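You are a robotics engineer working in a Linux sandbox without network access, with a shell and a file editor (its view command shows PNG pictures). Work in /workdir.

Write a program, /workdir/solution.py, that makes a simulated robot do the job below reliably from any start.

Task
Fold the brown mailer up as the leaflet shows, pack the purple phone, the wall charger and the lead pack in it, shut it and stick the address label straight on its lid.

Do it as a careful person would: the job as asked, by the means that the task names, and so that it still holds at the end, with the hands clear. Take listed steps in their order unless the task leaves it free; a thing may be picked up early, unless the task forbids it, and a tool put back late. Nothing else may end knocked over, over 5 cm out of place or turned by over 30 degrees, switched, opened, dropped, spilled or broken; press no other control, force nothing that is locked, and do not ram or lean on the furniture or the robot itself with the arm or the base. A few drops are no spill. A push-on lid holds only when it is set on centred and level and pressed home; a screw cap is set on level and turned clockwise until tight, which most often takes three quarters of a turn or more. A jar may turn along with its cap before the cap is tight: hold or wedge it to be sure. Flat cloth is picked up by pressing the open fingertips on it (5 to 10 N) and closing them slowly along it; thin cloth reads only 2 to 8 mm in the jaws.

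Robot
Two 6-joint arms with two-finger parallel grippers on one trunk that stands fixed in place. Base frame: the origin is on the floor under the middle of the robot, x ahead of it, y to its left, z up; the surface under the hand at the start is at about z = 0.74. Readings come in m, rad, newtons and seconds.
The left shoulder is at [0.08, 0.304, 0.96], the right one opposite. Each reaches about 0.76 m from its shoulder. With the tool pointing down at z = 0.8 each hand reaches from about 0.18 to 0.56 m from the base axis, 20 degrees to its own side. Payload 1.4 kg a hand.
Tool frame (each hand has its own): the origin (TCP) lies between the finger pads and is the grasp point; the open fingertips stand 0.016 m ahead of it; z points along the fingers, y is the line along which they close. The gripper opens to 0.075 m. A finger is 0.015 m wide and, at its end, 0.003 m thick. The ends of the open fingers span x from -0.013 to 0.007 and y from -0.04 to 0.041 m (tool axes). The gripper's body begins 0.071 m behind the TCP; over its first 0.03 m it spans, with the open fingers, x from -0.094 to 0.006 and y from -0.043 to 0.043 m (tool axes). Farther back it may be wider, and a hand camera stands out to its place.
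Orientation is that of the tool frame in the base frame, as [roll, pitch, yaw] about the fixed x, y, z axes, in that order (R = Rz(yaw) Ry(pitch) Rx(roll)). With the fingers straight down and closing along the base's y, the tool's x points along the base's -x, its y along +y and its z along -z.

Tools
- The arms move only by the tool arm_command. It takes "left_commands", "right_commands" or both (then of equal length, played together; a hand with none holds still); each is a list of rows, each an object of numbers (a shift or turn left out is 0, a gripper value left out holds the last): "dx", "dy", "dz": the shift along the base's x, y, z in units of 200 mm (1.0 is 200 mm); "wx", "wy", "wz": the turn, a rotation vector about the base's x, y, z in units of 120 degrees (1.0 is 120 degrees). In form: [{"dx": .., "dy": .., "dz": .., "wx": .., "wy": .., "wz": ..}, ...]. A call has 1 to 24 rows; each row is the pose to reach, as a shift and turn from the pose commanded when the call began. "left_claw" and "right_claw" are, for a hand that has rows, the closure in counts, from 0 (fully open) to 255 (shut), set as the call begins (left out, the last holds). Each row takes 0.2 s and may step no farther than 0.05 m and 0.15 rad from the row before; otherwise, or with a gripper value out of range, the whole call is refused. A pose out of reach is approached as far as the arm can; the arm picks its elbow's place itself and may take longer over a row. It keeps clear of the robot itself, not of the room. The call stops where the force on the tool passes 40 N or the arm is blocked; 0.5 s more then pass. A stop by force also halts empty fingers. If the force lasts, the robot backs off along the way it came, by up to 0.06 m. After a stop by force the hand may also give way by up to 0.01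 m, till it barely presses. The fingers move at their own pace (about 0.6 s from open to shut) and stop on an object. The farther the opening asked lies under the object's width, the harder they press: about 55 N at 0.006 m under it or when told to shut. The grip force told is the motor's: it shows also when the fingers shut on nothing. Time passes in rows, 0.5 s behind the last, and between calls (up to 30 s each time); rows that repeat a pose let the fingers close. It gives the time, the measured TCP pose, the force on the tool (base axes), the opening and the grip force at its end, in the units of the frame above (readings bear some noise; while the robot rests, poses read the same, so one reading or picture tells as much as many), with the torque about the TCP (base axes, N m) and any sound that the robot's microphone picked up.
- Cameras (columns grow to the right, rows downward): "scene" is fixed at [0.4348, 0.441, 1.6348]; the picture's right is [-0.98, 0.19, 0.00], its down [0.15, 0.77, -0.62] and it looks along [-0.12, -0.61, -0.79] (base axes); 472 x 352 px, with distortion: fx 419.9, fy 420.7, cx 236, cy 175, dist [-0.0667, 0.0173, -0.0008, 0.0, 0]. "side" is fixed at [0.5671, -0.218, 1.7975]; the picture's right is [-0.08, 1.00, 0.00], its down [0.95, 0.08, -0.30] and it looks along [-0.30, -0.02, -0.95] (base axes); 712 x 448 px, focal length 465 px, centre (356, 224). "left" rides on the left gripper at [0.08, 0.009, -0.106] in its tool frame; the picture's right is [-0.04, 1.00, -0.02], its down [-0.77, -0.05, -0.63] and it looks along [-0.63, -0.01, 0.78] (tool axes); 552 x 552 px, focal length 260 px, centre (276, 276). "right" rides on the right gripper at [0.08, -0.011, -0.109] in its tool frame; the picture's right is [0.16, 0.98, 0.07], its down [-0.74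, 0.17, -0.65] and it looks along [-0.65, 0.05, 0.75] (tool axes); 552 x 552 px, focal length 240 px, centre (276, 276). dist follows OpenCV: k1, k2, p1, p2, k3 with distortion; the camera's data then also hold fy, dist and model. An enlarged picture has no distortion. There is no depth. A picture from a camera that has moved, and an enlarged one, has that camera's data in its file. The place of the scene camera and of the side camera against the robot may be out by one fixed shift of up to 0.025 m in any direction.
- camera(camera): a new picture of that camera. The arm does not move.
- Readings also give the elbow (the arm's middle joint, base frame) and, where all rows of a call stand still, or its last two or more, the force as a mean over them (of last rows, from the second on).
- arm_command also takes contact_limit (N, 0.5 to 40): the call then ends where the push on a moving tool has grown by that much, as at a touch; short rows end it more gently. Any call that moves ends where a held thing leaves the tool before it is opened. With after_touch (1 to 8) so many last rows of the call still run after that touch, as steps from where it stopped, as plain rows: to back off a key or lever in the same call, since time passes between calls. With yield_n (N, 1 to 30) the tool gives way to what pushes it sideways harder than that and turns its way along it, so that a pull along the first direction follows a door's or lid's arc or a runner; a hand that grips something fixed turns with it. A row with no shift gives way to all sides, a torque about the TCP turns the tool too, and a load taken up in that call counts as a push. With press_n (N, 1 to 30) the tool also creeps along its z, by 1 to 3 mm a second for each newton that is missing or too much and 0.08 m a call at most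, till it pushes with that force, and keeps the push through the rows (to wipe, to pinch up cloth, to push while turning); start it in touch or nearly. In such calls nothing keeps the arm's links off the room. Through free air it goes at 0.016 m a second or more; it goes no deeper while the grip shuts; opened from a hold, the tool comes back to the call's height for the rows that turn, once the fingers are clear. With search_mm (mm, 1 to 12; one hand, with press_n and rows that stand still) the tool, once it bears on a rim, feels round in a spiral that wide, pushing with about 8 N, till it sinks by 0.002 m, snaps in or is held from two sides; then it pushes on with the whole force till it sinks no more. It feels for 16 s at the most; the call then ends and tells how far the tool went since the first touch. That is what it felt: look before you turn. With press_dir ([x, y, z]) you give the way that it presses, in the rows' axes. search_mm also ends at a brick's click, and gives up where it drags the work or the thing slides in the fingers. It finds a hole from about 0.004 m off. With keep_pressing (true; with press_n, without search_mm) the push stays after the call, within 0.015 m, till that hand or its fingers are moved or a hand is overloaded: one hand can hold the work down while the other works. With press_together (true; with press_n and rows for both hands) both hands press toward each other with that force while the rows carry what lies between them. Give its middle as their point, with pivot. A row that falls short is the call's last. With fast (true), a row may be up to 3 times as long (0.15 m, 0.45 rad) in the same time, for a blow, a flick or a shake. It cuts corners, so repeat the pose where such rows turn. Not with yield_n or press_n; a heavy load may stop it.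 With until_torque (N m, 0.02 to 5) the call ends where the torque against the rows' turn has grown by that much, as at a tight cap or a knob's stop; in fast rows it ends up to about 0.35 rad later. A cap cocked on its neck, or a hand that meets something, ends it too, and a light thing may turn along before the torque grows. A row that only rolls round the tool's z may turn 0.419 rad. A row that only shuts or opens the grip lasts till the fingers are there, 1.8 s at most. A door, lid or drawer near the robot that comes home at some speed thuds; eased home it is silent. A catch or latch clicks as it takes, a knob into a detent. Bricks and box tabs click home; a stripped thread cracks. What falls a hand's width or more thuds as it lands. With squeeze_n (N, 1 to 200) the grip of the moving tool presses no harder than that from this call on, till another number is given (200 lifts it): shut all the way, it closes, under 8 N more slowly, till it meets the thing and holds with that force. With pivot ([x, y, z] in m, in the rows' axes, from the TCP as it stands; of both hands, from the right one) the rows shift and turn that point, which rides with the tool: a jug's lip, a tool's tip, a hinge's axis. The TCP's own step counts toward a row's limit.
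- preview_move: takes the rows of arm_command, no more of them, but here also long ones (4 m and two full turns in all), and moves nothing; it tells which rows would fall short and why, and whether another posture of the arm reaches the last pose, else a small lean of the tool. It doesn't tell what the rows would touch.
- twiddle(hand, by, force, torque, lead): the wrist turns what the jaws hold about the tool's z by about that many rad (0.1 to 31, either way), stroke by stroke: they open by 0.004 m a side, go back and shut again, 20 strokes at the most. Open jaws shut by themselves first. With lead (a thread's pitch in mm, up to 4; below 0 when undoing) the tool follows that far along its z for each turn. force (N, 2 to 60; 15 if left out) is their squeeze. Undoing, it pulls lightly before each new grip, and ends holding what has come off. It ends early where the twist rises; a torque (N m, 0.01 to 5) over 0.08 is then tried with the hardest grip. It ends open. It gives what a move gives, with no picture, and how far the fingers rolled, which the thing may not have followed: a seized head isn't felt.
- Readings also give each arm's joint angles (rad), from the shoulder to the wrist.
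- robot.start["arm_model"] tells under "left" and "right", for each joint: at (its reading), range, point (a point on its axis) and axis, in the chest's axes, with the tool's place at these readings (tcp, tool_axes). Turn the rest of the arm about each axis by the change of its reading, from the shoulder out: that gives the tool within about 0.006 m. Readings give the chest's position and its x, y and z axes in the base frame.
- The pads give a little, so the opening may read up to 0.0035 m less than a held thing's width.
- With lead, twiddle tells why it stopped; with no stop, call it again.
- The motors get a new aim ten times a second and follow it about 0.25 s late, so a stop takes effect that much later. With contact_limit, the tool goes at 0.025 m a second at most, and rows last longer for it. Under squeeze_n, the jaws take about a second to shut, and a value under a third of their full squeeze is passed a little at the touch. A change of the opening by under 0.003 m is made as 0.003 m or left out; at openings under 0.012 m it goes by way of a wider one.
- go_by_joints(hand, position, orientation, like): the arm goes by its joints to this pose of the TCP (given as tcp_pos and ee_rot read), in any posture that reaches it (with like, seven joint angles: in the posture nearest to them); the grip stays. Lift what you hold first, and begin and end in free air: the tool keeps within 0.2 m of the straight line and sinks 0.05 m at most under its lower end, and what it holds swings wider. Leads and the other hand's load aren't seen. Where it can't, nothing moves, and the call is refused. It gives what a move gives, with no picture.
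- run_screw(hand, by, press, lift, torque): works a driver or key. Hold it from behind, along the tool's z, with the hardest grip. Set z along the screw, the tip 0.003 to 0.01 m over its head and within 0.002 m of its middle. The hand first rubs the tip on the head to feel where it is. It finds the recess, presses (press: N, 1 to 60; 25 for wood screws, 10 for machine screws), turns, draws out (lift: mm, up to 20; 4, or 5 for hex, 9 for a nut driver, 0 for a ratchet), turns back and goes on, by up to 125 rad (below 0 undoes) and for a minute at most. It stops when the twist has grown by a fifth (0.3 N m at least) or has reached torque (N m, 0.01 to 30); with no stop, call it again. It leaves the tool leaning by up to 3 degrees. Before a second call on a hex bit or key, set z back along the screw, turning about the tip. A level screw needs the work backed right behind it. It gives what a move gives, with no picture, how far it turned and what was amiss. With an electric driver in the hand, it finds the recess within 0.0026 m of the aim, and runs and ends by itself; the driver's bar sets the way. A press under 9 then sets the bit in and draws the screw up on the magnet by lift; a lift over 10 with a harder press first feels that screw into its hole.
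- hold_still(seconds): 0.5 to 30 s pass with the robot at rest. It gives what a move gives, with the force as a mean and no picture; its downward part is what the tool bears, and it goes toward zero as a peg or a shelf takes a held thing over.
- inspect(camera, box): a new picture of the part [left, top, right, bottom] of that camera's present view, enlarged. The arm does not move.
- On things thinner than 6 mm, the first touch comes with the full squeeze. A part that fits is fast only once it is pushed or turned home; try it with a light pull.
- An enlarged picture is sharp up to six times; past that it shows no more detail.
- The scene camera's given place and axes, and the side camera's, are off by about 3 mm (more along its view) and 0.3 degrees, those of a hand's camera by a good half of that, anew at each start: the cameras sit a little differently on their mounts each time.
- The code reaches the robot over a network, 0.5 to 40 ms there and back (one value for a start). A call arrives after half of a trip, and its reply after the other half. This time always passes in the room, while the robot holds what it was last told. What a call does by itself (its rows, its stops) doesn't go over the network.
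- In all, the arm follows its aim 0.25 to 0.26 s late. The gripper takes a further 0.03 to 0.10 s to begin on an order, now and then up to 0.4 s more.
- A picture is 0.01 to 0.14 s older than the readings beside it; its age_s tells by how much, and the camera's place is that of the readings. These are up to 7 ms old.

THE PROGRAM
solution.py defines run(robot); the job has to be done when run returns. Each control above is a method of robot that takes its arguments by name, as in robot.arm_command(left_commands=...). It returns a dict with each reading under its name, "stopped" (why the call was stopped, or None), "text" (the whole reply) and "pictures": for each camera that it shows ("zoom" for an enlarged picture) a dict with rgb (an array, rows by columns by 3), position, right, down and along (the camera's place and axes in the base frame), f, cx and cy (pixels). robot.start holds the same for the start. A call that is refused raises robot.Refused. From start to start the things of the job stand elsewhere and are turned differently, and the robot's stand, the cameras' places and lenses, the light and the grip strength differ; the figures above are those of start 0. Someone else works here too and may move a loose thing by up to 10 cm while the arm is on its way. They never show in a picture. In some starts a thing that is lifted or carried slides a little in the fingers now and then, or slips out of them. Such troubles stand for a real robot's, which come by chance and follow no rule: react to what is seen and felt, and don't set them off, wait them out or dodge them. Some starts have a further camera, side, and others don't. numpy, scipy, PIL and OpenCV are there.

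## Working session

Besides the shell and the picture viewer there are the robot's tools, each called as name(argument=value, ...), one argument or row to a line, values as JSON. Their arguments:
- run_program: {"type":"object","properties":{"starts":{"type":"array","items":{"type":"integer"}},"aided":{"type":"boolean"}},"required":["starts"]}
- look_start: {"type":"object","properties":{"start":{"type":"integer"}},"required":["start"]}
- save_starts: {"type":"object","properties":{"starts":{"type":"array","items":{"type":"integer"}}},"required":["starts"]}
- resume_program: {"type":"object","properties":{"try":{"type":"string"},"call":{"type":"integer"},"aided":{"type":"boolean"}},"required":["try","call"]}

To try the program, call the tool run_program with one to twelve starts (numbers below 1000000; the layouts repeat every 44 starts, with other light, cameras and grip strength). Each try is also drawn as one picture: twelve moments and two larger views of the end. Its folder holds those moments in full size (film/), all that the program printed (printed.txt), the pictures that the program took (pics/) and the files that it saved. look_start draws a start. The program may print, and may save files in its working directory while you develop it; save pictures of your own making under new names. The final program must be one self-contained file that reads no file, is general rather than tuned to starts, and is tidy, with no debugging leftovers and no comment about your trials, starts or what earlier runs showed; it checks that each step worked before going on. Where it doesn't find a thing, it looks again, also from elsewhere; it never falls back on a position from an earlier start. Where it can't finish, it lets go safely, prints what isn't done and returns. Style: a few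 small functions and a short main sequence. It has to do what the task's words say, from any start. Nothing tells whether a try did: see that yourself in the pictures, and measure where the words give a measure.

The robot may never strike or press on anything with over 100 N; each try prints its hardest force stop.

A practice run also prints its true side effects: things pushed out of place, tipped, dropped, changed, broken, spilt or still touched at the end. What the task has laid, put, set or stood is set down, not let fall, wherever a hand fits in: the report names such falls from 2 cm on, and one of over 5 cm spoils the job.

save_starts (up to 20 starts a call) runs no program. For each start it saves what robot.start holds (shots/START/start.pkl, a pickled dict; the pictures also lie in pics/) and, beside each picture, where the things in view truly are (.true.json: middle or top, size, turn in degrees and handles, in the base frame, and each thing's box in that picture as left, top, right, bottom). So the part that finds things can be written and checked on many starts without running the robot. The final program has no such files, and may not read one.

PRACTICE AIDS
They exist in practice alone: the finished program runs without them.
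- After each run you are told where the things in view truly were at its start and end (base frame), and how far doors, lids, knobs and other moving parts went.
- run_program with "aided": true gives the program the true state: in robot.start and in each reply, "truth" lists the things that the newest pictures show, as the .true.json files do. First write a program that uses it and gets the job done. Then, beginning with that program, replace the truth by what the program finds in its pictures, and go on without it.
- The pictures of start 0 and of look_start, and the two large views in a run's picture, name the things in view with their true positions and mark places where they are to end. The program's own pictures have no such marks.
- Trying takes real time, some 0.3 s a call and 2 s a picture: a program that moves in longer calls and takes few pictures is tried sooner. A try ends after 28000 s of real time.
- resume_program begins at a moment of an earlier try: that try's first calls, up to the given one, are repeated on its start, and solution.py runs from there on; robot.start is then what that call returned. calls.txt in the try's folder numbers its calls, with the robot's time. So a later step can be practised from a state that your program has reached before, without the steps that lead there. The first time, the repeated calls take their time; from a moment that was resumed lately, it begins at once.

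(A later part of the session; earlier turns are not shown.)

```bash
cd /workdir && cat src/1_geometry.py src/2_arms.py src/3_cameras.py
```

```text
"""Folds the mailer, packs the three things, shuts the lid and sticks the label on.

Lengths are in mm, forces in N, joint angles in rad and all other angles in degrees.
"""
import re
from contextlib import suppress
from itertools import product

import cv2
import numpy as np
from scipy.optimize import least_squares
from scipy.spatial import cKDTree
from scipy.spatial.transform import Rotation


class Trouble(Exception):
    """A step did not work."""


def require(condition, otherwise):
    if not condition:
        raise Trouble(otherwise)


# ---------------------------------------------------------------- geometry

X_AXIS, Y_AXIS, UP = np.eye(3)
inv = np.linalg.inv
norm = np.linalg.norm
rad = np.radians


def sin(degrees):
    return np.sin(rad(degrees))


def cos(degrees):
    return np.cos(rad(degrees))


def unit(v):
    return np.asarray(v, float) / (norm(v, axis=-1, keepdims=True) + 1e-12)


def dot(a, b):
    return (a * b).sum(-1)


def rot(v):
    return cv2.Rodrigues(np.asarray(v, float))[0]


def rotvec(R):
    return Rotation.from_matrix(R).as_rotvec()


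def frame(R, p=(0, 0, 0)):
    M = np.eye(4)
    M[:3, :3], M[:3, 3] = R, p
    return M


def shift(x=0.0, y=0.0, z=0.0):
    return frame(np.eye(3), (x, y, z))


def turn(axis, degrees, about=(0, 0, 0)):
    R = rot(unit(axis) * rad(degrees))
    return frame(R, np.asarray(about) - R @ about)


def nudge(v):
    """The pose made of a shift and a rotation vector."""
    return frame(rot(v[3:]), v[:3])


def offset(A, B):
    """Shift and rotation vector that lead from pose A to pose B."""
    return np.r_[B[:3, 3] - A[:3, 3], rotvec(B[:3, :3] @ A[:3, :3].T)]


def apart(A, B, lever=150):
    """How far two poses differ, with their turn counted at the end of a lever."""
    return norm(offset(A, B) * np.repeat([1, lever], 3))


def between(A, B, t):
    step = offset(A, B) * t
    return frame(rot(step[3:]) @ A[:3, :3], A[:3, 3] + step[:3])


def apply(M, points):
    return np.asarray(points, float) @ M[:3, :3].T + M[:3, 3]


def yaw(M):
    return np.degrees(np.arctan2(M[1, 0], M[0, 0]))


def grid(*axes):
    return np.stack(np.meshgrid(*axes, indexing="ij"), -1)


def sample(image, pixels):
    """An image's values at (column, row) positions; zero outside it."""
    flat = np.float32(pixels).reshape(len(pixels), -1, 2)
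    return cv2.remap(image, flat, None, cv2.INTER_LINEAR).reshape(pixels.shape[:-1] + image.shape[2:])


# ---------------------------------------------------------------- arms

JOINTS = [0, 1, 3, 4, 5, 6]
TIP = shift(z=16)
STIFFNESS = np.array([80, 80, 80, 10, 10, 10.0])
FRICTION = np.array([7, 4, 6, 9, 10, 10]) * 1e-3
FRICTION_PER_NM = np.array([0, 1.85, 2, 10, 8, 0]) * 1e-3
DROOP = np.array([0, -3, -3, 0, 0, 0]) * 1e-3
FLEX = np.array([0, 1, 1, 5, 1, 0]) * 1e-3
BACKLASH = np.array([4, 1.2, 0.5, 0.9, 1.1, 1.2]) * 1e-3
LINK_MASS = np.array([1.4, 1.0, 0.45, 0.4, 0.7])
STRETCHED = np.array([0.005, 0.005, 0.55, 0.005, 0.005, 0.005])
PACE = np.array([1.6, 1.6, 1.2, 1, 1, 0.8])
BEAM = np.array([145, 440, 30])
NO_PUSH, NO_LOAD = np.zeros(3), np.zeros((0, 4))
# Ends of a call after which the move can go on: card that slips on a finger, or a pose that is all but reached.
HARMLESS = r"left the tool|short by 0\.0(0[0-6])? m and 0\.0([0-5]\d*)? rad"
# The hand as balls: x, y, z, radius.
FINGER = np.array([(x, r - 2, -h, r) for h, r, xs in ((3, 4, [0]), (20, 6, [0, -20]), (40, 8, [0, -20, -38]),
                                                      (66, 11, [-3, -28, -55, -82])) for x in xs])
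PALM = np.array([(x, y, -89, 13) for x in (-84, -56, -28, -2) for y in (-35, 0, 35)]
                + [(-44, 0, z, 31) for z in (-120, -150, -182)]
                + [(10, 0, -122, 9), (45, 0, -122, 9), (84, 0, -126, 20)])


class Arm:
    """One arm. Poses are those of the point between the fingertips."""

    def __init__(self, start, name):
        model = start["arm_model"][name]
        chest = np.array(start["chest position"])
        self.name = name
        self.side = 1 if name == "right" else -1
        self.zero = np.array(model["at"])[JOINTS]
        self.low, self.high = np.array(model["range"])[JOINTS].T
        self.points = (np.array(model["point"])[JOINTS] + chest) * 1e3
        self.axes = unit(np.array(model["axis"])[JOINTS])
        axes = Rotation.from_matrix(np.array(model["tool_axes"]).T).as_matrix()
        self.tool = frame(axes, (np.array(model["tcp"]) + chest) * 1e3) @ TIP
        self.offsets, self.mount = np.zeros(6), np.eye(4)
        self.read(start)
        self.sent, self.adrift = self.tcp, False
        self.aim = self.wanted = self.q
        self.way, self.push = np.zeros(6), NO_PUSH
        self.load, self.source = NO_LOAD, None

    def read(self, reply):
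        R = Rotation.from_euler("xyz", reply[self.name + "_ee_rot"]).as_matrix()
        self.locate(frame(R, np.array(reply[self.name + "_tcp_pos"]) * 1e3))
        self.gap = reply[self.name + "_finger_gap"] * 1e3
        self.squeeze = reply[self.name + "_grasp_force"]

    def locate(self, tcp):
        self.tcp, self.q = tcp, self.inverse(tcp @ TIP)[0]

    def chain(self, q):
        """The tip's pose by the joint angles, with each joint's axis and a point on it."""
        R, p, axes, points = np.eye(3), np.zeros(3), [], []
        for axis, point, angle in zip(self.axes, self.points, q - self.zero):
            axes.append(R @ axis)
            points.append(R @ point + p)
            R = R @ rot(axis * angle)
            p = points[-1] - R @ point
        return frame(R, p) @ self.tool, np.array(axes), np.array(points)

    def inverse(self, pose):
        """Joint angles for a tip pose, with the elbow up, and by how much it is out of reach."""
        wrist = apply(pose, (-44, 0, -182.3)) - (60, -300.1 * self.side, 960)
        heading = np.arctan2(wrist[1], wrist[0])
        axes = rot(-heading * UP) @ pose[:3, :3]
        pitch, swivel = np.arctan2(axes[0, 2], axes[2, 2]) % (2 * np.pi), -np.arcsin(np.clip(axes[1, 2], -1, 1))
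        roll = (rot(pitch * Y_AXIS) @ rot(swivel * X_AXIS)).T @ axes[:, 0]
        out, up = norm(wrist[:2]) - 20 - 74 * np.sin(pitch), wrist[2] - 74 * np.cos(pitch)
        span = np.clip(np.hypot(out, up), 20, 510)
        elbow = np.arccos((span ** 2 - 264 ** 2 - 252.3 ** 2) / (2 * 264 * 252.3))
        shoulder = np.arctan2(out, up) - np.arctan2(252.3 * np.sin(elbow), 264 + 252.3 * np.cos(elbow))
        elbow += 0.2404
        q = (self.side * heading, shoulder, elbow, pitch - shoulder - elbow,
             np.pi / 2 + self.side * swivel, self.side * np.arctan2(roll[1], roll[0]))
        return np.array(q), np.hypot(out, up) - 510

    def levers(self, q):
        """Torque on each joint for a force at the tip."""
        M, axes, points = self.chain(q)
        return np.cross(axes, M[:3, 3] - points) * 1e-3

    def weight(self, q):
        """Torque of the arm's own weight on each joint."""
        M, axes, p = self.chain(q)
        centres = np.array([*(p[1:4] + p[2:5]) / 2, p[5], apply(M, (-44, 0, -116))])
        borne = np.triu(np.tile(LINK_MASS, (6, 1)), -1)
        moments = borne @ centres - borne.sum(1)[:, None] * p
        return 9.81e-3 * (moments[:, 0] * axes[:, 1] - moments[:, 1] * axes[:, 0])

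    def sag(self, q, way=0):
        """What load and play add to the motors' angles."""
        return FLEX * self.weight(q) - BACKLASH * way

    @property
    def links(self):
        return self.q + self.sag(self.q, np.clip((self.aim - self.q) / 0.008, -1, 1))

    def forward(self, links):
        return self.mount @ self.chain(links + self.offsets)[0]

    @property
    def pose(self):
        return self.forward(self.links)

    @property
    def goal(self):
        return self.forward(self.wanted + self.sag(self.wanted))

    @property
    def force(self):
        """What the fingertips press with, by how far the joints fall short."""
        scale = 1 / (STIFFNESS * (FRICTION + FRICTION_PER_NM * np.abs(self.weight(self.q))))
        torque = STIFFNESS * (self.wanted - self.q)
        return self.push + np.linalg.lstsq(self.levers(self.q) * scale[:, None], torque * scale, rcond=None)[0]

    def solve(self, goal):
        """Motor angles for a true pose, and about how many mm of reach are to spare."""
        q, miss = self.inverse(inv(self.mount) @ goal)
        q = q - self.offsets - self.sag(q)
        return q, min(-miss, 200 * np.minimum(q - self.low, self.high - q).min())

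    def posture(self, goal):
        """Motor angles for a true pose; at the end of its reach the hand gives up a little of its tilt."""
        def miss(angles):
            return offset(self.forward(angles + self.sag(angles)), goal) * np.repeat([1, 40], 3)

        q, spare = self.solve(goal)
        if spare < 0:
            bounds = self.low + STRETCHED, self.high - 0.005
            q = least_squares(miss, np.clip(q, *bounds), bounds=bounds, method="dogbox", max_nfev=12).x
            require(norm(miss(q)) < 9, f"the {self.name} hand is {-spare:.0f} mm short of its goal")
        return q

    def balls(self, q, gap, as_read=False):
        """Centres and radii of balls that fill the hand and the arm: truly, or as the controller has them."""
        M, _, p = self.chain(q if as_read else q + self.offsets)
        finger = FINGER + (0, gap / 2, 0, 0)
        parts = np.vstack([finger, finger * (1, -1, 1, 1), PALM, self.load])
        centres = np.vstack([apply(M, parts[:, :3]), p[4], np.linspace(p[3], p[2], 6), np.linspace(p[2], p[1], 6)[1:4]])
        radii = np.r_[parts[:, 3], 42, 42, 32, 32, 36, 45, 50, 40, 36, 36]
        return centres if as_read else apply(self.mount, centres), radii

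    def command(self, q, push):
        """The TCP pose to send so that the soft, sticky joints come to q and press with push."""
        levers = self.levers(q)
        torque = levers @ push
        self.way = np.clip(self.way + (q - self.wanted) / 0.002 + levers @ (push - self.push) / 0.2, -1, 1)
        band = FRICTION + FRICTION_PER_NM * np.abs(self.weight(q) - torque) + BACKLASH
        aim = q + 0.9 * band * self.way + DROOP + torque / STIFFNESS
        self.wanted, self.push = q, push
        self.aim = np.clip(aim, self.low + 0.005, self.high - 0.005)
        return self.chain(self.aim)[0] @ inv(TIP)


def hand(point, camera, lean=0.0, toward=0.0):
    """Fingers down at a point, the camera's side at one azimuth, the wrist leaning toward another."""
    return shift(*point) @ turn((-sin(toward), cos(toward), 0), lean) @ turn(UP, camera) @ turn(X_AXIS, 180)


def down(newtons):
    return -newtons * UP


def off_body(points):
    """Distance from the beam that carries the arms, or from the post on it."""
    beam = norm(np.maximum(np.abs(points - (0, 0, 820)) - BEAM, 0), axis=1)
    return np.minimum(beam, norm(points[:, :2] + (60, 0), axis=1) - 70)


def curve(start, end, bows, step):
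    """Joint angles along a smooth path that bows away from the straight one."""
    knots = np.linspace(start, end, 4) + np.vstack([np.zeros(6), bows, np.zeros(6)])
    count = 4 + int(norm(np.diff(knots, axis=0) * PACE, axis=1).sum() / step)
    t = (1 - np.cos(np.pi * np.arange(1, count + 1) / count)) / 2
    return np.array([(1 - t) ** 3, 3 * t * (1 - t) ** 2, 3 * t * t * (1 - t), t ** 3]).T @ knots


def way_out(arm, clearance):
    """Joint angles along the short straight way that best backs a hand off what it is close to."""
    ends = [arm.solve(shift(*35 * unit(np.array(way))) @ arm.goal)[0] for way in product((-1, 0, 1), repeat=3) if any(way)]
    return max((np.linspace(arm.wanted, end, 4) for end in ends), key=lambda path: sum(map(clearance, path)))


class Rig:
    """Both arms, moved along joint paths."""

    def __init__(self, robot):
        self.robot = robot
        self.left, self.right = self.arms = [Arm(robot.start, name) for name in ("left", "right")]
        self.table = 740.0
        self.clicks = 0

    def arm(self, side):
        return self.arms[side > 0]

    def take(self, reply):
        self.clicks += reply["text"].count("click")
        for arm in self.arms:
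            arm.read(reply)

    def restate(self, arm, tcp):
        """Sends the commanded pose outright: rows only count from the last one, which a stop changes."""
        arm.sent, angles = tcp, Rotation.from_matrix(tcp[:3, :3]).as_euler("xyz")
        with suppress(self.robot.Refused):
            self.take(self.robot.go_by_joints(hand=arm.name, position=list(tcp[:3, 3] / 1e3),
                                              orientation=list(angles), like=list(np.insert(arm.q, 2, 0))))

    def send(self, poses, options):
        """One call with these TCP poses; returns how many were done, and why not all."""
        for arm in poses:
            steps = [offset(arm.sent, pose) / np.repeat([200, rad(120)], 3) for pose in poses[arm]]
            options[arm.name + "_commands"] = [dict(zip("dx dy dz wx wy wz".split(), s.tolist())) for s in steps]
        reply = self.robot.arm_command(fast=True, **options)
        self.take(reply)
        problem = reply["stopped"] or "".join(re.findall(".*out of reach.*", reply["text"]))
        done = int([*re.findall(r"row (\d+)", problem), len(steps)][0])
        for arm in self.arms:
            if "now the measured one" in reply["text"]:
                arm.sent, arm.adrift = arm.tcp, True
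            elif arm in poses:
                arm.sent, arm.adrift = poses[arm][done - 1], arm.adrift or bool(problem)
                if problem and not re.search(HARMLESS, problem):
                    self.restate(arm, arm.tcp)
        return done - bool(reply["stopped"]), problem

    def play(self, paths, settle=1, gap=None, **options):
        """Runs, for each arm, a list of (joint angles, push); the fingers go to the gap as it begins."""
        count = max(map(len, paths.values())) + settle
        for arm in paths:
            if gap is not None:
                options[arm.name + "_claw"] = int(round(255 * (1 - min(gap, 75) / 75)))
            if not arm.push.any():
                arm.way = np.clip(arm.way + (arm.wanted - arm.q) / 0.002, -1, 1)
        first, breaks = 0, 0
        while first < count:
            rows = range(first, min(first + 24, count))
            poses = {arm: [arm.command(*path[min(i, len(path) - 1)]) for i in rows] for arm, path in paths.items()}
            done, problem = self.send(poses, options)
            first, breaks = first + done, breaks + bool(problem)
            if problem and "left the tool" in problem:
                paths = {arm: paths.get(arm, [(arm.wanted, arm.push)]) for arm in self.arms}
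            if breaks > 3 or problem and not re.search(HARMLESS, problem):
                for arm in self.arms:
                    if arm.adrift:
                        arm.wanted, arm.aim, arm.push = arm.q, arm.q, NO_PUSH
                raise Trouble(problem)

    def move(self, routes, speed=80.0, settle=1, **options):
        """Straight lines through poses, or (pose, push) pairs; the arms keep in step."""
        paths = {arm: [] for arm in routes}
        last = {arm: (arm.goal, arm.push) for arm in routes}
        for i in range(max(map(len, routes.values()))):
            stops = {arm: route[min(i, len(route) - 1)] for arm, route in routes.items()}
            stops = {arm: stop if isinstance(stop, tuple) else (stop, NO_PUSH) for arm, stop in stops.items()}
            count = 1
            for arm, (pose, push) in stops.items():
                way = offset(last[arm][0], pose)
                joints = np.abs(arm.solve(pose)[0] - arm.solve(last[arm][0])[0]).max()
                count = max(count, max(norm(way[:3]), 80 * joints) / (0.2 * speed), norm(way[3:]) / 0.15,
                            norm(push - last[arm][1]) / 3)
            for (arm, (pose, push)), t in product(stops.items(), np.linspace(0, 1, int(np.ceil(count)) + 1)[1:]):
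                paths[arm].append((arm.posture(between(last[arm][0], pose, t)), last[arm][1] * (1 - t) + push * t))
            last = stops
        self.play(paths, settle, **options)

    def grip(self, gap, *arms, settle=2, **options):
        self.play({arm: [(arm.wanted, arm.push)] for arm in arms}, settle, gap, **options)

    def room(self, arm, gap, obstacles):
        """A function that tells by how much a posture stays clear of everything."""
        things = cKDTree(obstacles)
        other = self.arm(-arm.side)
        others, widths = other.balls(other.q, other.gap)

        def clearance(q):
            if (q < arm.low - 0.04).any() or (q > arm.high + 0.04).any():
                return -100
            centres, radii = arm.balls(q, gap)
            arms = (norm(centres[:, None] - others, axis=2) - widths).min(1) - 15
            free = [things.query(centres)[0], centres[:, 2] - self.table, off_body(centres) - 20, arms]
            shoulder = norm(centres[:-9] - arm.points[1], axis=1) - radii[:-9] - 85
            return min((np.min(free, 0) - radii).min(), shoulder.min())
        return clearance

    def swing(self, arm, goal, obstacles, gap=None):
        """Through free air, by the joints and round whatever is in the way."""
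        if arm.adrift:
            self.restate(arm, arm.sent)
            arm.adrift = False
        clearance = self.room(arm, max(arm.gap, gap or 0), obstacles)
        lead = way_out(arm, clearance) if clearance(arm.wanted) < 18 else [arm.wanted]
        start, end = lead[-1], arm.posture(goal)
        ends = np.array([clearance(start), clearance(end)]) - 2
        random, least = np.random.default_rng(0), np.inf
        for spread in np.linspace(0, 1, 150):
            bows = spread * (random.normal(0, 0.8, (2, 6)) / PACE + (0, -0.5, -0.3, 0, 0, 0))
            path = curve(start, end, bows, 0.07)
            needed = np.minimum((ends + 40 * norm((path[:, None] - (start, end)) * PACE, axis=2)).min(1), 30)
            lack = max(need - clearance(q) for q, need in zip(path, needed))
            if lack < least:
                least, best = lack, bows
            if least <= 10 * spread:
                break
        require(least <= 25, f"the {arm.name} arm finds no free way")
        cramped = len(lead) > 1 and gap is not None and abs(gap - arm.gap) > 2
        self.play({arm: [(q, NO_PUSH) for q in (*lead[1:], *curve(start, end, best, 0.17))]}, 2, None if cramped else gap)
        if cramped:
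            self.grip(gap, arm, settle=1)


# ---------------------------------------------------------------- cameras

# Colours as log(red / green) + i log(blue / green): hue, its tolerance and the least saturation.
HUES = {"card": (-56, 30, 0.14), "mat": (-150, 35, 0.14), "phone": (63, 25, 0.25), "lead pack": (148, 22, 0.3)}
CARD_TONES = np.array([0.17, 0, -0.25])


class View:
    """A picture, with its camera's true pose and what the arms hide of it."""

    def __init__(self, picture, pose, tint, balls):
        self.pose, self.focal = pose, picture["f"]
        self.eye = pose[:3, 3]
        self.centre = np.array([picture["cx"], picture["cy"]]) - 0.5
        self.rgb = cv2.GaussianBlur(np.float32(picture["rgb"]), (0, 0), 0.7) + 8
        self.tones = np.log(self.rgb) - np.float32(tint)
        self.card = self.shows("card")
        rows, columns = self.card.shape
        pixels = grid(np.arange(0, rows + 4, 4), np.arange(0, columns + 4, 4))[..., ::-1]
        rays = unit(np.insert(pixels - self.centre, 2, self.focal, -1))
        self.sight = np.full(rays.shape[:2], 1e4, np.float32)
        for centre, radius in zip(apply(inv(pose), balls[0]), balls[1] + 3):
            if norm(centre) > radius + 8:
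                covered = rays @ centre > np.sqrt(centre @ centre - radius ** 2)
                self.sight[covered] = np.minimum(self.sight[covered], norm(centre) - radius)
        self.sight = cv2.erode(self.sight, np.ones((3, 3)), borderValue=0)

    def shows(self, kind):
        """For each pixel, how well it has this colour (0 to 1)."""
        red, green, blue = np.moveaxis(self.tones, -1, 0)
        chroma = red - green + 1j * (blue - green)
        if kind == "thing":
            return np.clip(1 - self.card - self.shows("mat"), 0, 1)
        if kind == "white":
            return np.clip(np.minimum((0.2 - np.abs(chroma)) * 12, (blue + 0.05) * 6), 0, 1)
        if kind == "dark":
            return np.clip(np.minimum((0.3 - np.abs(chroma - 0.15j)) * 12, (-0.2 - green) * 6), 0, 1)
        hue, tolerance, saturation = HUES[kind]
        error = np.abs(np.angle(chroma * np.exp(-1j * rad(hue)), deg=True))
        return np.float32(np.clip(0.5 + np.minimum((tolerance - error) / 16, (np.abs(chroma) - saturation) * 12), 0, 1))

    def project(self, points):
        local = (points - self.eye) @ self.pose[:3, :3]
        return self.centre + self.focal * local[..., :2] / np.maximum(local[..., 2:], 1)

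    def sees(self, points):
        free = sample(self.sight, self.project(points) / 4) > norm(points - self.eye, axis=-1)
        return free & (points[..., 0] > BEAM[0])

    def card_edges(self, points, along, across, bare, radius):
        """Looks across expected edges of card for real ones: how far off they are, and how clear.

        bare tells for each whether no other card should lie behind it.
        """
        ticks = np.arange(-14, 15)
        steps = np.maximum(radius / 11, 0.8 * norm(points - self.eye, axis=1) / self.focal)[:, None]
        spots = points[:, None] + (ticks * steps)[..., None] * across[:, None]
        lanes = [self.project(spots + k * along[:, None]) for k in (-1.2, 0, 1.2)]
        rgb, card = (np.mean([sample(image, lane) for lane in lanes], 0) for image in (self.rgb, self.card))
        slope = norm(rgb[:, 3:-1] - rgb[:, 1:-3], axis=2)
        before, peak, after = slope[:, :-2], slope[:, 1:-1], slope[:, 2:]
        misses = (ticks[3:-3] + 0.5 * (after - before) / np.maximum(2 * peak - before - after, 1e-3)) * steps
        clear = np.clip(peak / norm(rgb[:, 3:-3] + 10, axis=2) * 12 - 0.4, 0, 1) * (peak >= np.maximum(before, after))
        free = self.sees(spots)
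        clear *= card[:, :-6] * (1 - card[:, 6:] * bare[:, None]) * free[:, :-6] * free[:, 6:]
        clear *= np.clip(1 - (misses / np.maximum(radius, 2 * steps)) ** 2 / 1.5, 0, 1)
        best = np.arange(len(points)), clear.argmax(1)
        return misses[best], clear[best]


def told_pose(picture):
    axes = Rotation.from_matrix(np.transpose([picture[key] for key in ("right", "down", "along")]))
    return frame(axes.as_matrix(), np.array(picture["position"]) * 1e3)


class Cameras:
    """Takes pictures and puts right what the cameras' data are out by."""

    def __init__(self, rig):
        self.rig = rig
        self.first = rig.robot.start["pictures"]
        self.carriers = {arm.name: arm for arm in rig.arms}
        self.fixed = [name for name in self.first if name not in self.carriers]
        self.trusted = list(self.first)
        self.tints = {name: np.zeros(3) for name in self.first}
        self.fixes = {name: np.eye(4) for name in self.first}
        self.seats = {name: told_pose(picture) for name, picture in self.first.items()}
        for name, arm in self.carriers.items():
            self.seats[name] = inv(arm.tcp @ TIP) @ self.seats[name]

    def pose(self, name):
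        carrier = self.carriers[name].pose if name in self.carriers else np.eye(4)
        return carrier @ self.seats[name] @ self.fixes[name]

    def look(self, name, points=None):
        """A new view, enlarged on the given points."""
        first = self.first[name]
        size = np.array(first["rgb"].shape[1::-1])
        low, high = 0 * size, size
        if points is not None:
            local = apply(inv(self.pose(name)), points)
            pixels = (first["cx"], first["cy"]) + first["f"] * local[:, :2] / np.maximum(local[:, 2:], 1)
            low = np.clip(pixels.min(0) - 16, 0, size - 40)
            high = np.clip(pixels.max(0) + 16, low + 40, size)
        picture = self.rig.robot.inspect(camera=name, box=[int(v) for v in (*low, *high)])["pictures"]["zoom"]
        if name in self.carriers:
            self.carriers[name].locate(told_pose(picture) @ inv(TIP @ self.seats[name]))
        balls = [np.concatenate(parts) for parts in zip(*(arm.balls(arm.q, arm.gap) for arm in self.rig.arms))]
        return View(picture, self.pose(name), self.tints[name], balls)

    def views(self, points, afar=False):
        """New views from all cameras, or only from the fixed ones; these are enlarged on the points."""
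        return [self.look(name, points if name in self.fixed else None)
                for name in self.trusted if name in self.fixed or not afar]
```

```bash
cd /workdir && cat src/4_mailer.py src/5_survey.py
```

```text
# ---------------------------------------------------------------- the mailer
# Its own axes: x to the right, y toward the lid, z up from the table. The flat blank's right
# half is described (side 1); the left half (side -1) is its mirror image.

MID = 0.8
HINGES = {"front": ("base", -X_AXIS, (0, -56)), "back": ("base", X_AXIS, (0, 56)),
          "lid": ("back", X_AXIS, (0, 118)), "tuck": ("lid", X_AXIS, (0, 227.7)),
          "front_ear": ("front", -Y_AXIS, (88.4, 0)), "back_ear": ("back", -Y_AXIS, (88.4, 0)),
          "wing": ("lid", -Y_AXIS, (82.4, 0)), "outer": ("base", -Y_AXIS, (90.7, 0)),
          "top": ("outer", -Y_AXIS, (152.8, 0)), "inner": ("top", -Y_AXIS, (157.5, 0))}
EAR = [(88.4, 58), (136, 58), (140, 62), (140, 100.3), (115, 114.5), (88.4, 116)]
OUTLINES = {"base": [(90.7, -56), (90.7, 56)],
            "front": [(2, -106.7), (5.3, -108), (9.3, -112), (11, -117.6), (88.4, -117.6), (88.4, -56)],
            "back": [(88.4, 56), (88.4, 118)],
            "lid": [(82.4, 118), (82.4, 227.7)],
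            "tuck": [(78.3, 227.7), (78.3, 262), (76.7, 270.4), (71.9, 277.6), (64.7, 282.3), (56.3, 284)],
            "front_ear": [(x, -y) for x, y in EAR[::-1]],
            "back_ear": EAR,
            "wing": [(82.4, 120.4), (91, 121.3), (98.5, 124.2), (108.7, 131.2), (119.6, 142.3), (128, 153),
                     (136, 165.8), (136, 203.4), (82.4, 222.6)],
            "outer": [(90.7, -56.8), (152.8, -56.8), (152.8, 56.8), (90.7, 56.8)],
            "top": [(152.8, -53.7), (157.5, -53.5), (157.5, 53.5), (152.8, 53.7)],
            "inner": [(157.5, -53.5), (217.4, -50.5), (217.4, -41), (219.4, -38.5), (219.4, -21), (217.4, -18.5),
                      (217.4, 18.5), (219.4, 21), (219.4, 38.5), (217.4, 41), (217.4, 50.5), (157.5, 53.5)]}
SPINE = ("base", "front", "back", "lid", "tuck")
SIDE_WALL = ("front_ear", "back_ear", "outer", "top", "inner")
PARTS = [(panel, side) for panel in OUTLINES for side in ((1,) if panel in SPINE else (1, -1))]
CORNER = np.array([-225, -125])


def part(panel, side=1):
    return PARTS.index((panel, 1 if panel in SPINE else side))


def lineage(panel):
    """The hinges from the base out to a panel."""
    return [] if panel == "base" else lineage(HINGES[panel][0]) + [panel]


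def fold(panel, *degrees):
    """Where a panel's flat coordinates go, given the angles of its lineage."""
    if panel == "base":
        return np.eye(4)
    parent, axis, point = HINGES[panel]
    return fold(parent, *degrees[:-1]) @ turn(axis, degrees[-1], (*point, MID))


class Panel:
    """One panel's shape: as a picture, as points spread over it, and as points along its rim."""

    def __init__(self, name):
        corners = np.array(OUTLINES[name])
        if name in SPINE:
            corners = np.vstack([corners, corners[::-1] * (-1, 1)])
        self.mask = cv2.fillPoly(np.zeros((840, 900), np.uint8), [np.int32(2 * (corners - CORNER) + 0.5)], 1)
        corners = np.insert(corners, 2, MID, 1)
        rim = [(a + (b - a) * (i + 0.5) / count, unit(b - a)) for a, b in zip(corners, np.roll(corners, -1, 0))
               for count in [int(norm(b - a) / 5)] for i in range(count)]
        self.rim, self.along = np.moveaxis(np.array(rim), 1, 0)
        inside = grid(np.arange(-220, 220, 8), np.arange(-120, 290, 8), [MID]).reshape(-1, 3)
        self.points = np.vstack([corners, self.rim, inside[self.covers(inside)]])

    def covers(self, points):
        return sample(self.mask, 2 * (points[:, :2] - CORNER)) > 0


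PANELS = {name: Panel(name) for name in OUTLINES}
CUT = {name: ~np.any([other.covers(beyond * (side, 1, 1)) for other in PANELS.values() for side in (1, -1)], 0)
       for name, panel in PANELS.items() for beyond in [panel.rim + np.cross(panel.along, UP)]}


class Mailer:
    """Where the mailer is believed to be and how it is folded."""

    def __init__(self, pose, angles=None):
        self.pose = pose
        self.angles = np.zeros(len(PARTS)) if angles is None else angles.copy()
        self.latched = []

    def angle(self, panel, side=1):
        return self.angles[part(panel, side)]

    def lid(self):
        """The lid's angle as it would be on an upright back wall."""
        return self.angle("back") + self.angle("lid") - 89

    def roll(self, side):
        """How far the inner wall is folded over against the outer one."""
        return self.angle("top", side) + self.angle("inner", side)

    def is_rolled(self, side):
        return self.angle("outer", side) > 75 and self.roll(side) > 140

    def frame(self, panel, side=1):
        return self.pose @ np.diag([side, 1, 1, 1]) @ fold(panel, *(self.angle(p, side) for p in lineage(panel)))

    def points(self):
        return np.vstack([apply(self.frame(*p), PANELS[p[0]].points) for p in PARTS])

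    def hinge(self, panel, side):
        """A hinge's axis and a point on it."""
        parent, axis, point = HINGES[panel]
        M = self.frame(parent, side)
        return side * M[:3, :3] @ axis, apply(M, (*point, MID))

    def rim(self, panel, side):
        """Points on a panel's rim, each with the directions along it and out from it, and the face's normal."""
        M, shape = self.frame(panel, side), PANELS[panel]
        directions = (shape.along, np.cross(shape.along, UP), np.tile(UP, (len(shape.rim), 1)))
        return np.stack([apply(M, shape.rim), *(d @ M[:3, :3].T for d in directions)], 1)

    def trace(self, eye, points, parts):
        """For rays through points: how far before the point they first meet card, and its normal."""
        lead, normals = np.full(len(points), -np.inf), np.zeros((len(points), 3))
        for panel, side in parts:
            M = self.frame(panel, side)
            origin, rays = apply(inv(M), eye), (points - eye) @ M[:3, :3]
            share = (MID - origin[2]) / (rays[:, 2] + 1e-9)
            here = (1 - share) * norm(rays, axis=1)
            first = (share > 0) & (here > lead) & PANELS[panel].covers(origin + share[:, None] * rays)
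            lead[first], normals[first] = here[first], M[:3, 2]
        return lead, normals

    def edges(self, view, rim, radius, outline=False, parts=PARTS):
        """Which rim points should show as edges, their way across the view, their miss, and how clear they are."""
        points, along, out, normal = np.moveaxis(rim, 1, 0)
        rays = unit(points - view.eye)
        across = unit(np.cross(along, rays))
        across *= np.sign(dot(across, out))[:, None]
        behind, facing = self.trace(view.eye, points + 3 * across, parts)
        bare = np.isinf(behind)
        shown = view.sees(points) & (self.trace(view.eye, points, parts)[0] < 3) & (np.abs(dot(rays, normal)) > 0.1)
        shown &= (np.abs(dot(rays, along)) < 0.95) & ((behind < -8) | (np.abs(dot(facing, normal)) < 0.8))
        shown &= bare | (not outline)
        if not shown.any():
            return shown, across[shown], np.zeros(0), np.zeros(0)
        points = points + MID * np.abs(dot(across, normal))[:, None] * across
        return shown, across[shown], *view.card_edges(points[shown], along[shown], across[shown], bare[shown], radius)

    def scan(self, views, panel, side):
        """Sets one hinge to the angle at which the cut edges of all that it carries show best."""
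        axis, point = self.hinge(panel, side)
        carried = [p for p in PARTS if panel in lineage(p[0]) and part(panel, p[1]) == part(panel, side)]
        others = [p for p in PARTS if p not in carried]
        rim = np.vstack([self.rim(*p)[CUT[p[0]]] for p in carried])
        changes = np.arange(-40, 92 if panel == "lid" else 116, 2.5) - self.angle(panel, side)
        changes -= changes[np.abs(changes).argmin()]
        rim[:, 0] -= point
        rims = np.vstack([rim @ rot(axis * rad(change)).T for change in changes])
        rims[:, 0] += point
        inside = rims[:, 0] - 8 * rims[:, 2]
        votes = np.zeros(len(rims))
        for view in views:
            shown, _, _, clear = self.edges(view, rims, 3, parts=others)
            votes[shown] += clear - 0.3
            votes -= view.sees(inside) * (1 - sample(cv2.dilate(view.card, np.ones((7, 7))), view.project(inside)))
        votes = votes.reshape(len(changes), -1).sum(1) - 1.5 * np.sqrt(np.abs(changes))
        self.angles[part(panel, side)] += changes[votes.argmax()]

    def fit(self, views, radii, leeway, give, outline=False):
        """Draws pose and hinges onto the edges in the views; returns how many edge points agree, and what share.

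        leeway and give tell how far the pose and the hinges may be from what was believed.
        """
        spread = np.r_[leeway[:3], rad(leeway[3:]), rad(give * np.ones(len(PARTS)))[1:], [1.0] * 3 * len(views)]
        moved = np.zeros(len(spread))
        for radius in radii:
            rims = [self.rim(*p) for p in PARTS]
            carried = np.repeat([[h in [part(name, side) for name in lineage(panel)] for h in range(1, len(PARTS))]
                                 for panel, side in PARTS], [len(rim) for rim in rims], 0)
            axes, pivots = np.moveaxis(np.array([self.hinge(*p) for p in PARTS[1:]]), 1, 0)
            rim, found = np.vstack(rims), []
            for view, own in zip(views, np.eye(len(views))):
                shown, across, miss, clear = self.edges(view, rim, radius, outline)
                points = rim[shown, 0]
                hinges = dot(np.cross(axes, points[:, None] - pivots), across[:, None]) * carried[shown]
                found.append(np.c_[across, np.cross(points - self.pose[:3, 3], across), hinges,
                                   np.kron(own, across), miss, clear])
            found = np.vstack(found)
            slopes, miss, clear = found[:, :-2] * spread, found[:, -2], found[:, -1]
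            step = np.zeros(len(spread))
            for scale in radius * np.array([1, 0.5, 0.3, 0.2, 0.2]):
                weighted = slopes.T * clear / (scale ** 2 + (slopes @ step - miss) ** 2) / 6
                step = np.linalg.solve(weighted @ slopes + np.eye(len(step)), weighted @ miss - moved)
            agree = (clear > 0.3) & (np.abs(slopes @ step - miss) < 1.2)
            count = 5 + len(PARTS)
            moved[:count] += step[:count]
            step *= spread
            self.pose = frame(rot(step[3:6]) @ self.pose[:3, :3], self.pose[:3, 3] + step[:3])
            self.angles[1:] += np.degrees(step[6:count])
        return agree.sum(), agree.sum() / max(len(agree), 1)

    def track(self, views, table, guesses):
        """Follows the mailer from guesses at its hinges, or else seeks it nearby; returns the share of edges that agree."""
        random, believed, best = np.random.default_rng(0), self.pose, (0, 0, self.pose, self.angles)
        locked = [side in self.latched and panel in SIDE_WALL or len(self.latched) == 2 and panel in ("front", "back")
                  for panel, side in PARTS]
        for spread in np.linspace(0, 1, 25):
            x, y, angle = random.normal(0, (50, 50, 12)) * np.sqrt(spread)
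            for guess in guesses:
                self.pose, self.angles = shift(x, y) @ believed @ turn(UP, angle), np.where(locked, 90, guess)
                self.fit(views, (30, 20, 12, 7), (20, 20, 0.7, 0.5, 0.5, 8), np.where(locked, 0.3, 10), outline=True)
                for hinge, fast in zip(PARTS, locked):
                    if hinge[0] not in ("base", "top") and not fast:
                        self.scan(views, *hinge)
                count, share = self.fit(views, (6, 4, 2.5, 2), (5, 5, 0.7, 0.5, 0.5, 3), np.where(locked, 0.3, 5))
                if count * share > best[0] and share > 0.3:
                    best = count * share, share, self.pose, self.angles
            if best[1] > 0.5:
                break
        _, share, pose, self.angles = best
        self.pose = shift(*pose[:2, 3], table) @ turn(UP, yaw(pose))
        return share


# ---------------------------------------------------------------- finding things

MAT = np.array([456, 736])
BLANK_MIDDLE = shift(y=70)
BLANK = Mailer(np.eye(4)).points()
# Colour, length, width and height of the things to pack, in the order in which they are stacked.
ITEMS = {"phone": ("phone", 112, 48, 15), "lead pack": ("lead pack", 70, 48, 16), "charger": ("white", 56, 34, 16)}
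LABEL_HEIGHT, LABEL_PLACE = 75, shift(30, 0, 64)
# How far an arm's joint offsets, its mount (shift, tilt) and its camera's seat may be from what is read.
ARM_ERRORS = np.r_[0.02, 0.008, 0.008, [0.03] * 3, [7] * 3, 0.006, 0.008, [2.5] * 3, [0.002] * 3]


def block(pose, *size, step=12):
    """Points that fill a block about a pose."""
    return apply(pose, grid(*(np.linspace(-s / 2, s / 2, int(np.ceil(s / step)) + 1) for s in size)).reshape(-1, 3))


def distance(points, others):
    return cKDTree(others).query(points)[0]


def surroundings(shape, near, far):
    """Points in a band round a flat shape."""
    points = block(shift(*shape.mean(0)), *np.ptp(shape[:, :2], axis=0) * 1.2 + 2 * far, 0, step=near)
    return points[np.abs(distance(points, shape) - (near + far) / 2) < (far - near) / 2]


def cells_about(pose, length, width, step):
    return apply(pose, grid(np.arange(-length / 2, length / 2, step), np.arange(-width / 2, width / 2, step), [0])[:, :, 0])


def from_above(views, colour, cells):
    """How much each cell has a colour, in the views that see it."""
    seen = [view.sees(cells) for view in views]
    shown = [sample(view.shows(colour), view.project(cells)) for view in views]
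    return np.float32(np.sum(np.multiply(seen, shown), 0) / np.maximum(np.sum(seen, 0), 1))


def match(cells, evidence, inside, outside, angles):
    """The score and pose at which evidence is highest inside a shape and lowest outside it."""
    x, y = cells[1, 0] - cells[0, 0], cells[0, 1] - cells[0, 0]
    axes = unit(np.array([x, y, np.cross(x, y)])).T
    reach = int(norm(np.vstack([inside, outside]), axis=1).max() / norm(x)) + 1
    best = (-np.inf, None)
    for angle in angles:
        kernel = np.zeros((2 * reach + 1,) * 2, np.float32)
        for points, sign in ((inside, 1), (outside, -1)):
            at = apply(turn(UP, angle), points)[:, :2] / norm(x) + reach + 0.5
            np.add.at(kernel, tuple(np.int32(at.T)), sign / len(points))
        _, score, _, at = cv2.minMaxLoc(cv2.filter2D(np.float32(evidence), -1, kernel, borderType=cv2.BORDER_CONSTANT))
        if score > best[0]:
            best = score, frame(axes, cells[at[::-1]]) @ turn(UP, angle)
    return best


def find_blank(view, height):
    cells = cells_about(shift(450, -60, height), 900, 1320, 6)
    evidence = from_above([view], "card", cells) - from_above([view], "mat", cells)
    return match(cells, evidence, BLANK, surroundings(BLANK, 7, 25), range(0, 360, 4))


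def find_mat(views, height):
    cells = cells_about(shift(450, -60, height), 1000, 1400, 5)
    mat = block(np.eye(4), *MAT, 0, step=5)
    border = mat[(np.abs(mat[:, :2]) > MAT / 2 - 30).any(1)]
    return match(cells, from_above(views, "mat", cells), border, surroundings(mat, 5, 30), range(-60, 60))


def find_item(views, name, cells, allowed):
    """The score and pose, with x along it, of one of the things to pack."""
    colour, length, width, _ = ITEMS[name]
    shape = block(np.eye(4), length - 2, width - 2, 0, step=2)
    evidence = np.mean([np.minimum(from_above(views, kind, cells - 6 * UP), from_above(views, kind, cells + 6 * UP))
                        for kind in (colour, "thing")], 0)
    return match(cells, evidence * allowed, shape, surroundings(shape, 2, 12), range(0, 180, 3))


def find_label(views, cells, angles):
    """The score and pose of the label, with its y pointing into the feeder."""
    label, feeder = block(np.eye(4), 59, 84, 0, step=1), block(shift(y=45), 110, 100, 0, step=1)
    margin = label[(np.abs(label[:, :2]) > (22, 35)).any(1)]
    evidence = from_above(views, "white", cells) - from_above(views, "dark", cells)
    return match(cells, evidence, margin, feeder[distance(feeder, label) > 0.9], angles)


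def fit_blank(view, pose):
    """The flat blank's exact pose as one view has it, or None."""
    blank = Mailer(pose)
    for radii in ((45, 30, 18, 10), (5, 3), (2,), (2,)):
        count, share = blank.fit([view], radii, (40, 40, 20, 4, 4, 8), 0.001, outline=True)
    return blank.pose if count > 90 and share > 0.55 else None


def sighting_poses(rig, arm, seat, target, obstacles, count=9):
    """Poses, as unlike each other as may be, from which the hand's camera sees a target past the fingers."""
    random, clearance, options = np.random.default_rng(0), rig.room(arm, 0, obstacles), []
    for camera, lean, toward, away in random.uniform((0, 0, 0, 290), (360, 55, 360, 380), (2500, 4)):
        pose = hand(target, camera, lean, toward) @ shift(*-apply(seat, away * unit((0, -0.3, 1))))
        q, spare = arm.solve(pose)
        if spare > 25 and (pose @ seat)[2, 3] - target[2] > 0.72 * away and clearance(q) > 45:
            options.append((pose, q))
    chosen = options[:1]
    while options and len(chosen) < count:
        chosen.append(max(options, key=lambda option: min(norm(option[1] - q) for _, q in chosen)))
    return [pose for pose, q in sorted(chosen, key=lambda option: option[1][5])]


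def calibrate(cameras, sightings, blank):
    """Fits the arms' errors to sightings of the blank; returns the blank's pose and each sighting's misfit."""
    def placed(errors):
        return shift(*errors[-4:-1] * 100) @ blank @ turn(UP, errors[-1] * 30)

    def misfits(errors):
        for arm, own in zip(cameras.rig.arms, errors[:-4].reshape(2, -1) * ARM_ERRORS):
            arm.offsets = own[:6]
            arm.mount = shift(*arm.points[0]) @ nudge(np.r_[own[6:10], own[10] - 0.012, 0]) @ shift(*-arm.points[0])
            cameras.fixes[arm.name] = nudge(own[11:])
        truly = placed(errors)
        return np.array([offset(arm.forward(links) @ cameras.seats[arm.name] @ cameras.fixes[arm.name], truly @ eye)
                         for arm, links, eye in sightings]) * np.repeat([1, 300], 3)

    errors = np.zeros(2 * len(ARM_ERRORS) + 4)
    for loss in ("linear", "soft_l1"):
        errors = least_squares(lambda e: np.r_[misfits(e).ravel(), 0.35 * e], errors, loss=loss, max_nfev=25).x
    return placed(errors), norm(misfits(errors), axis=1)
```

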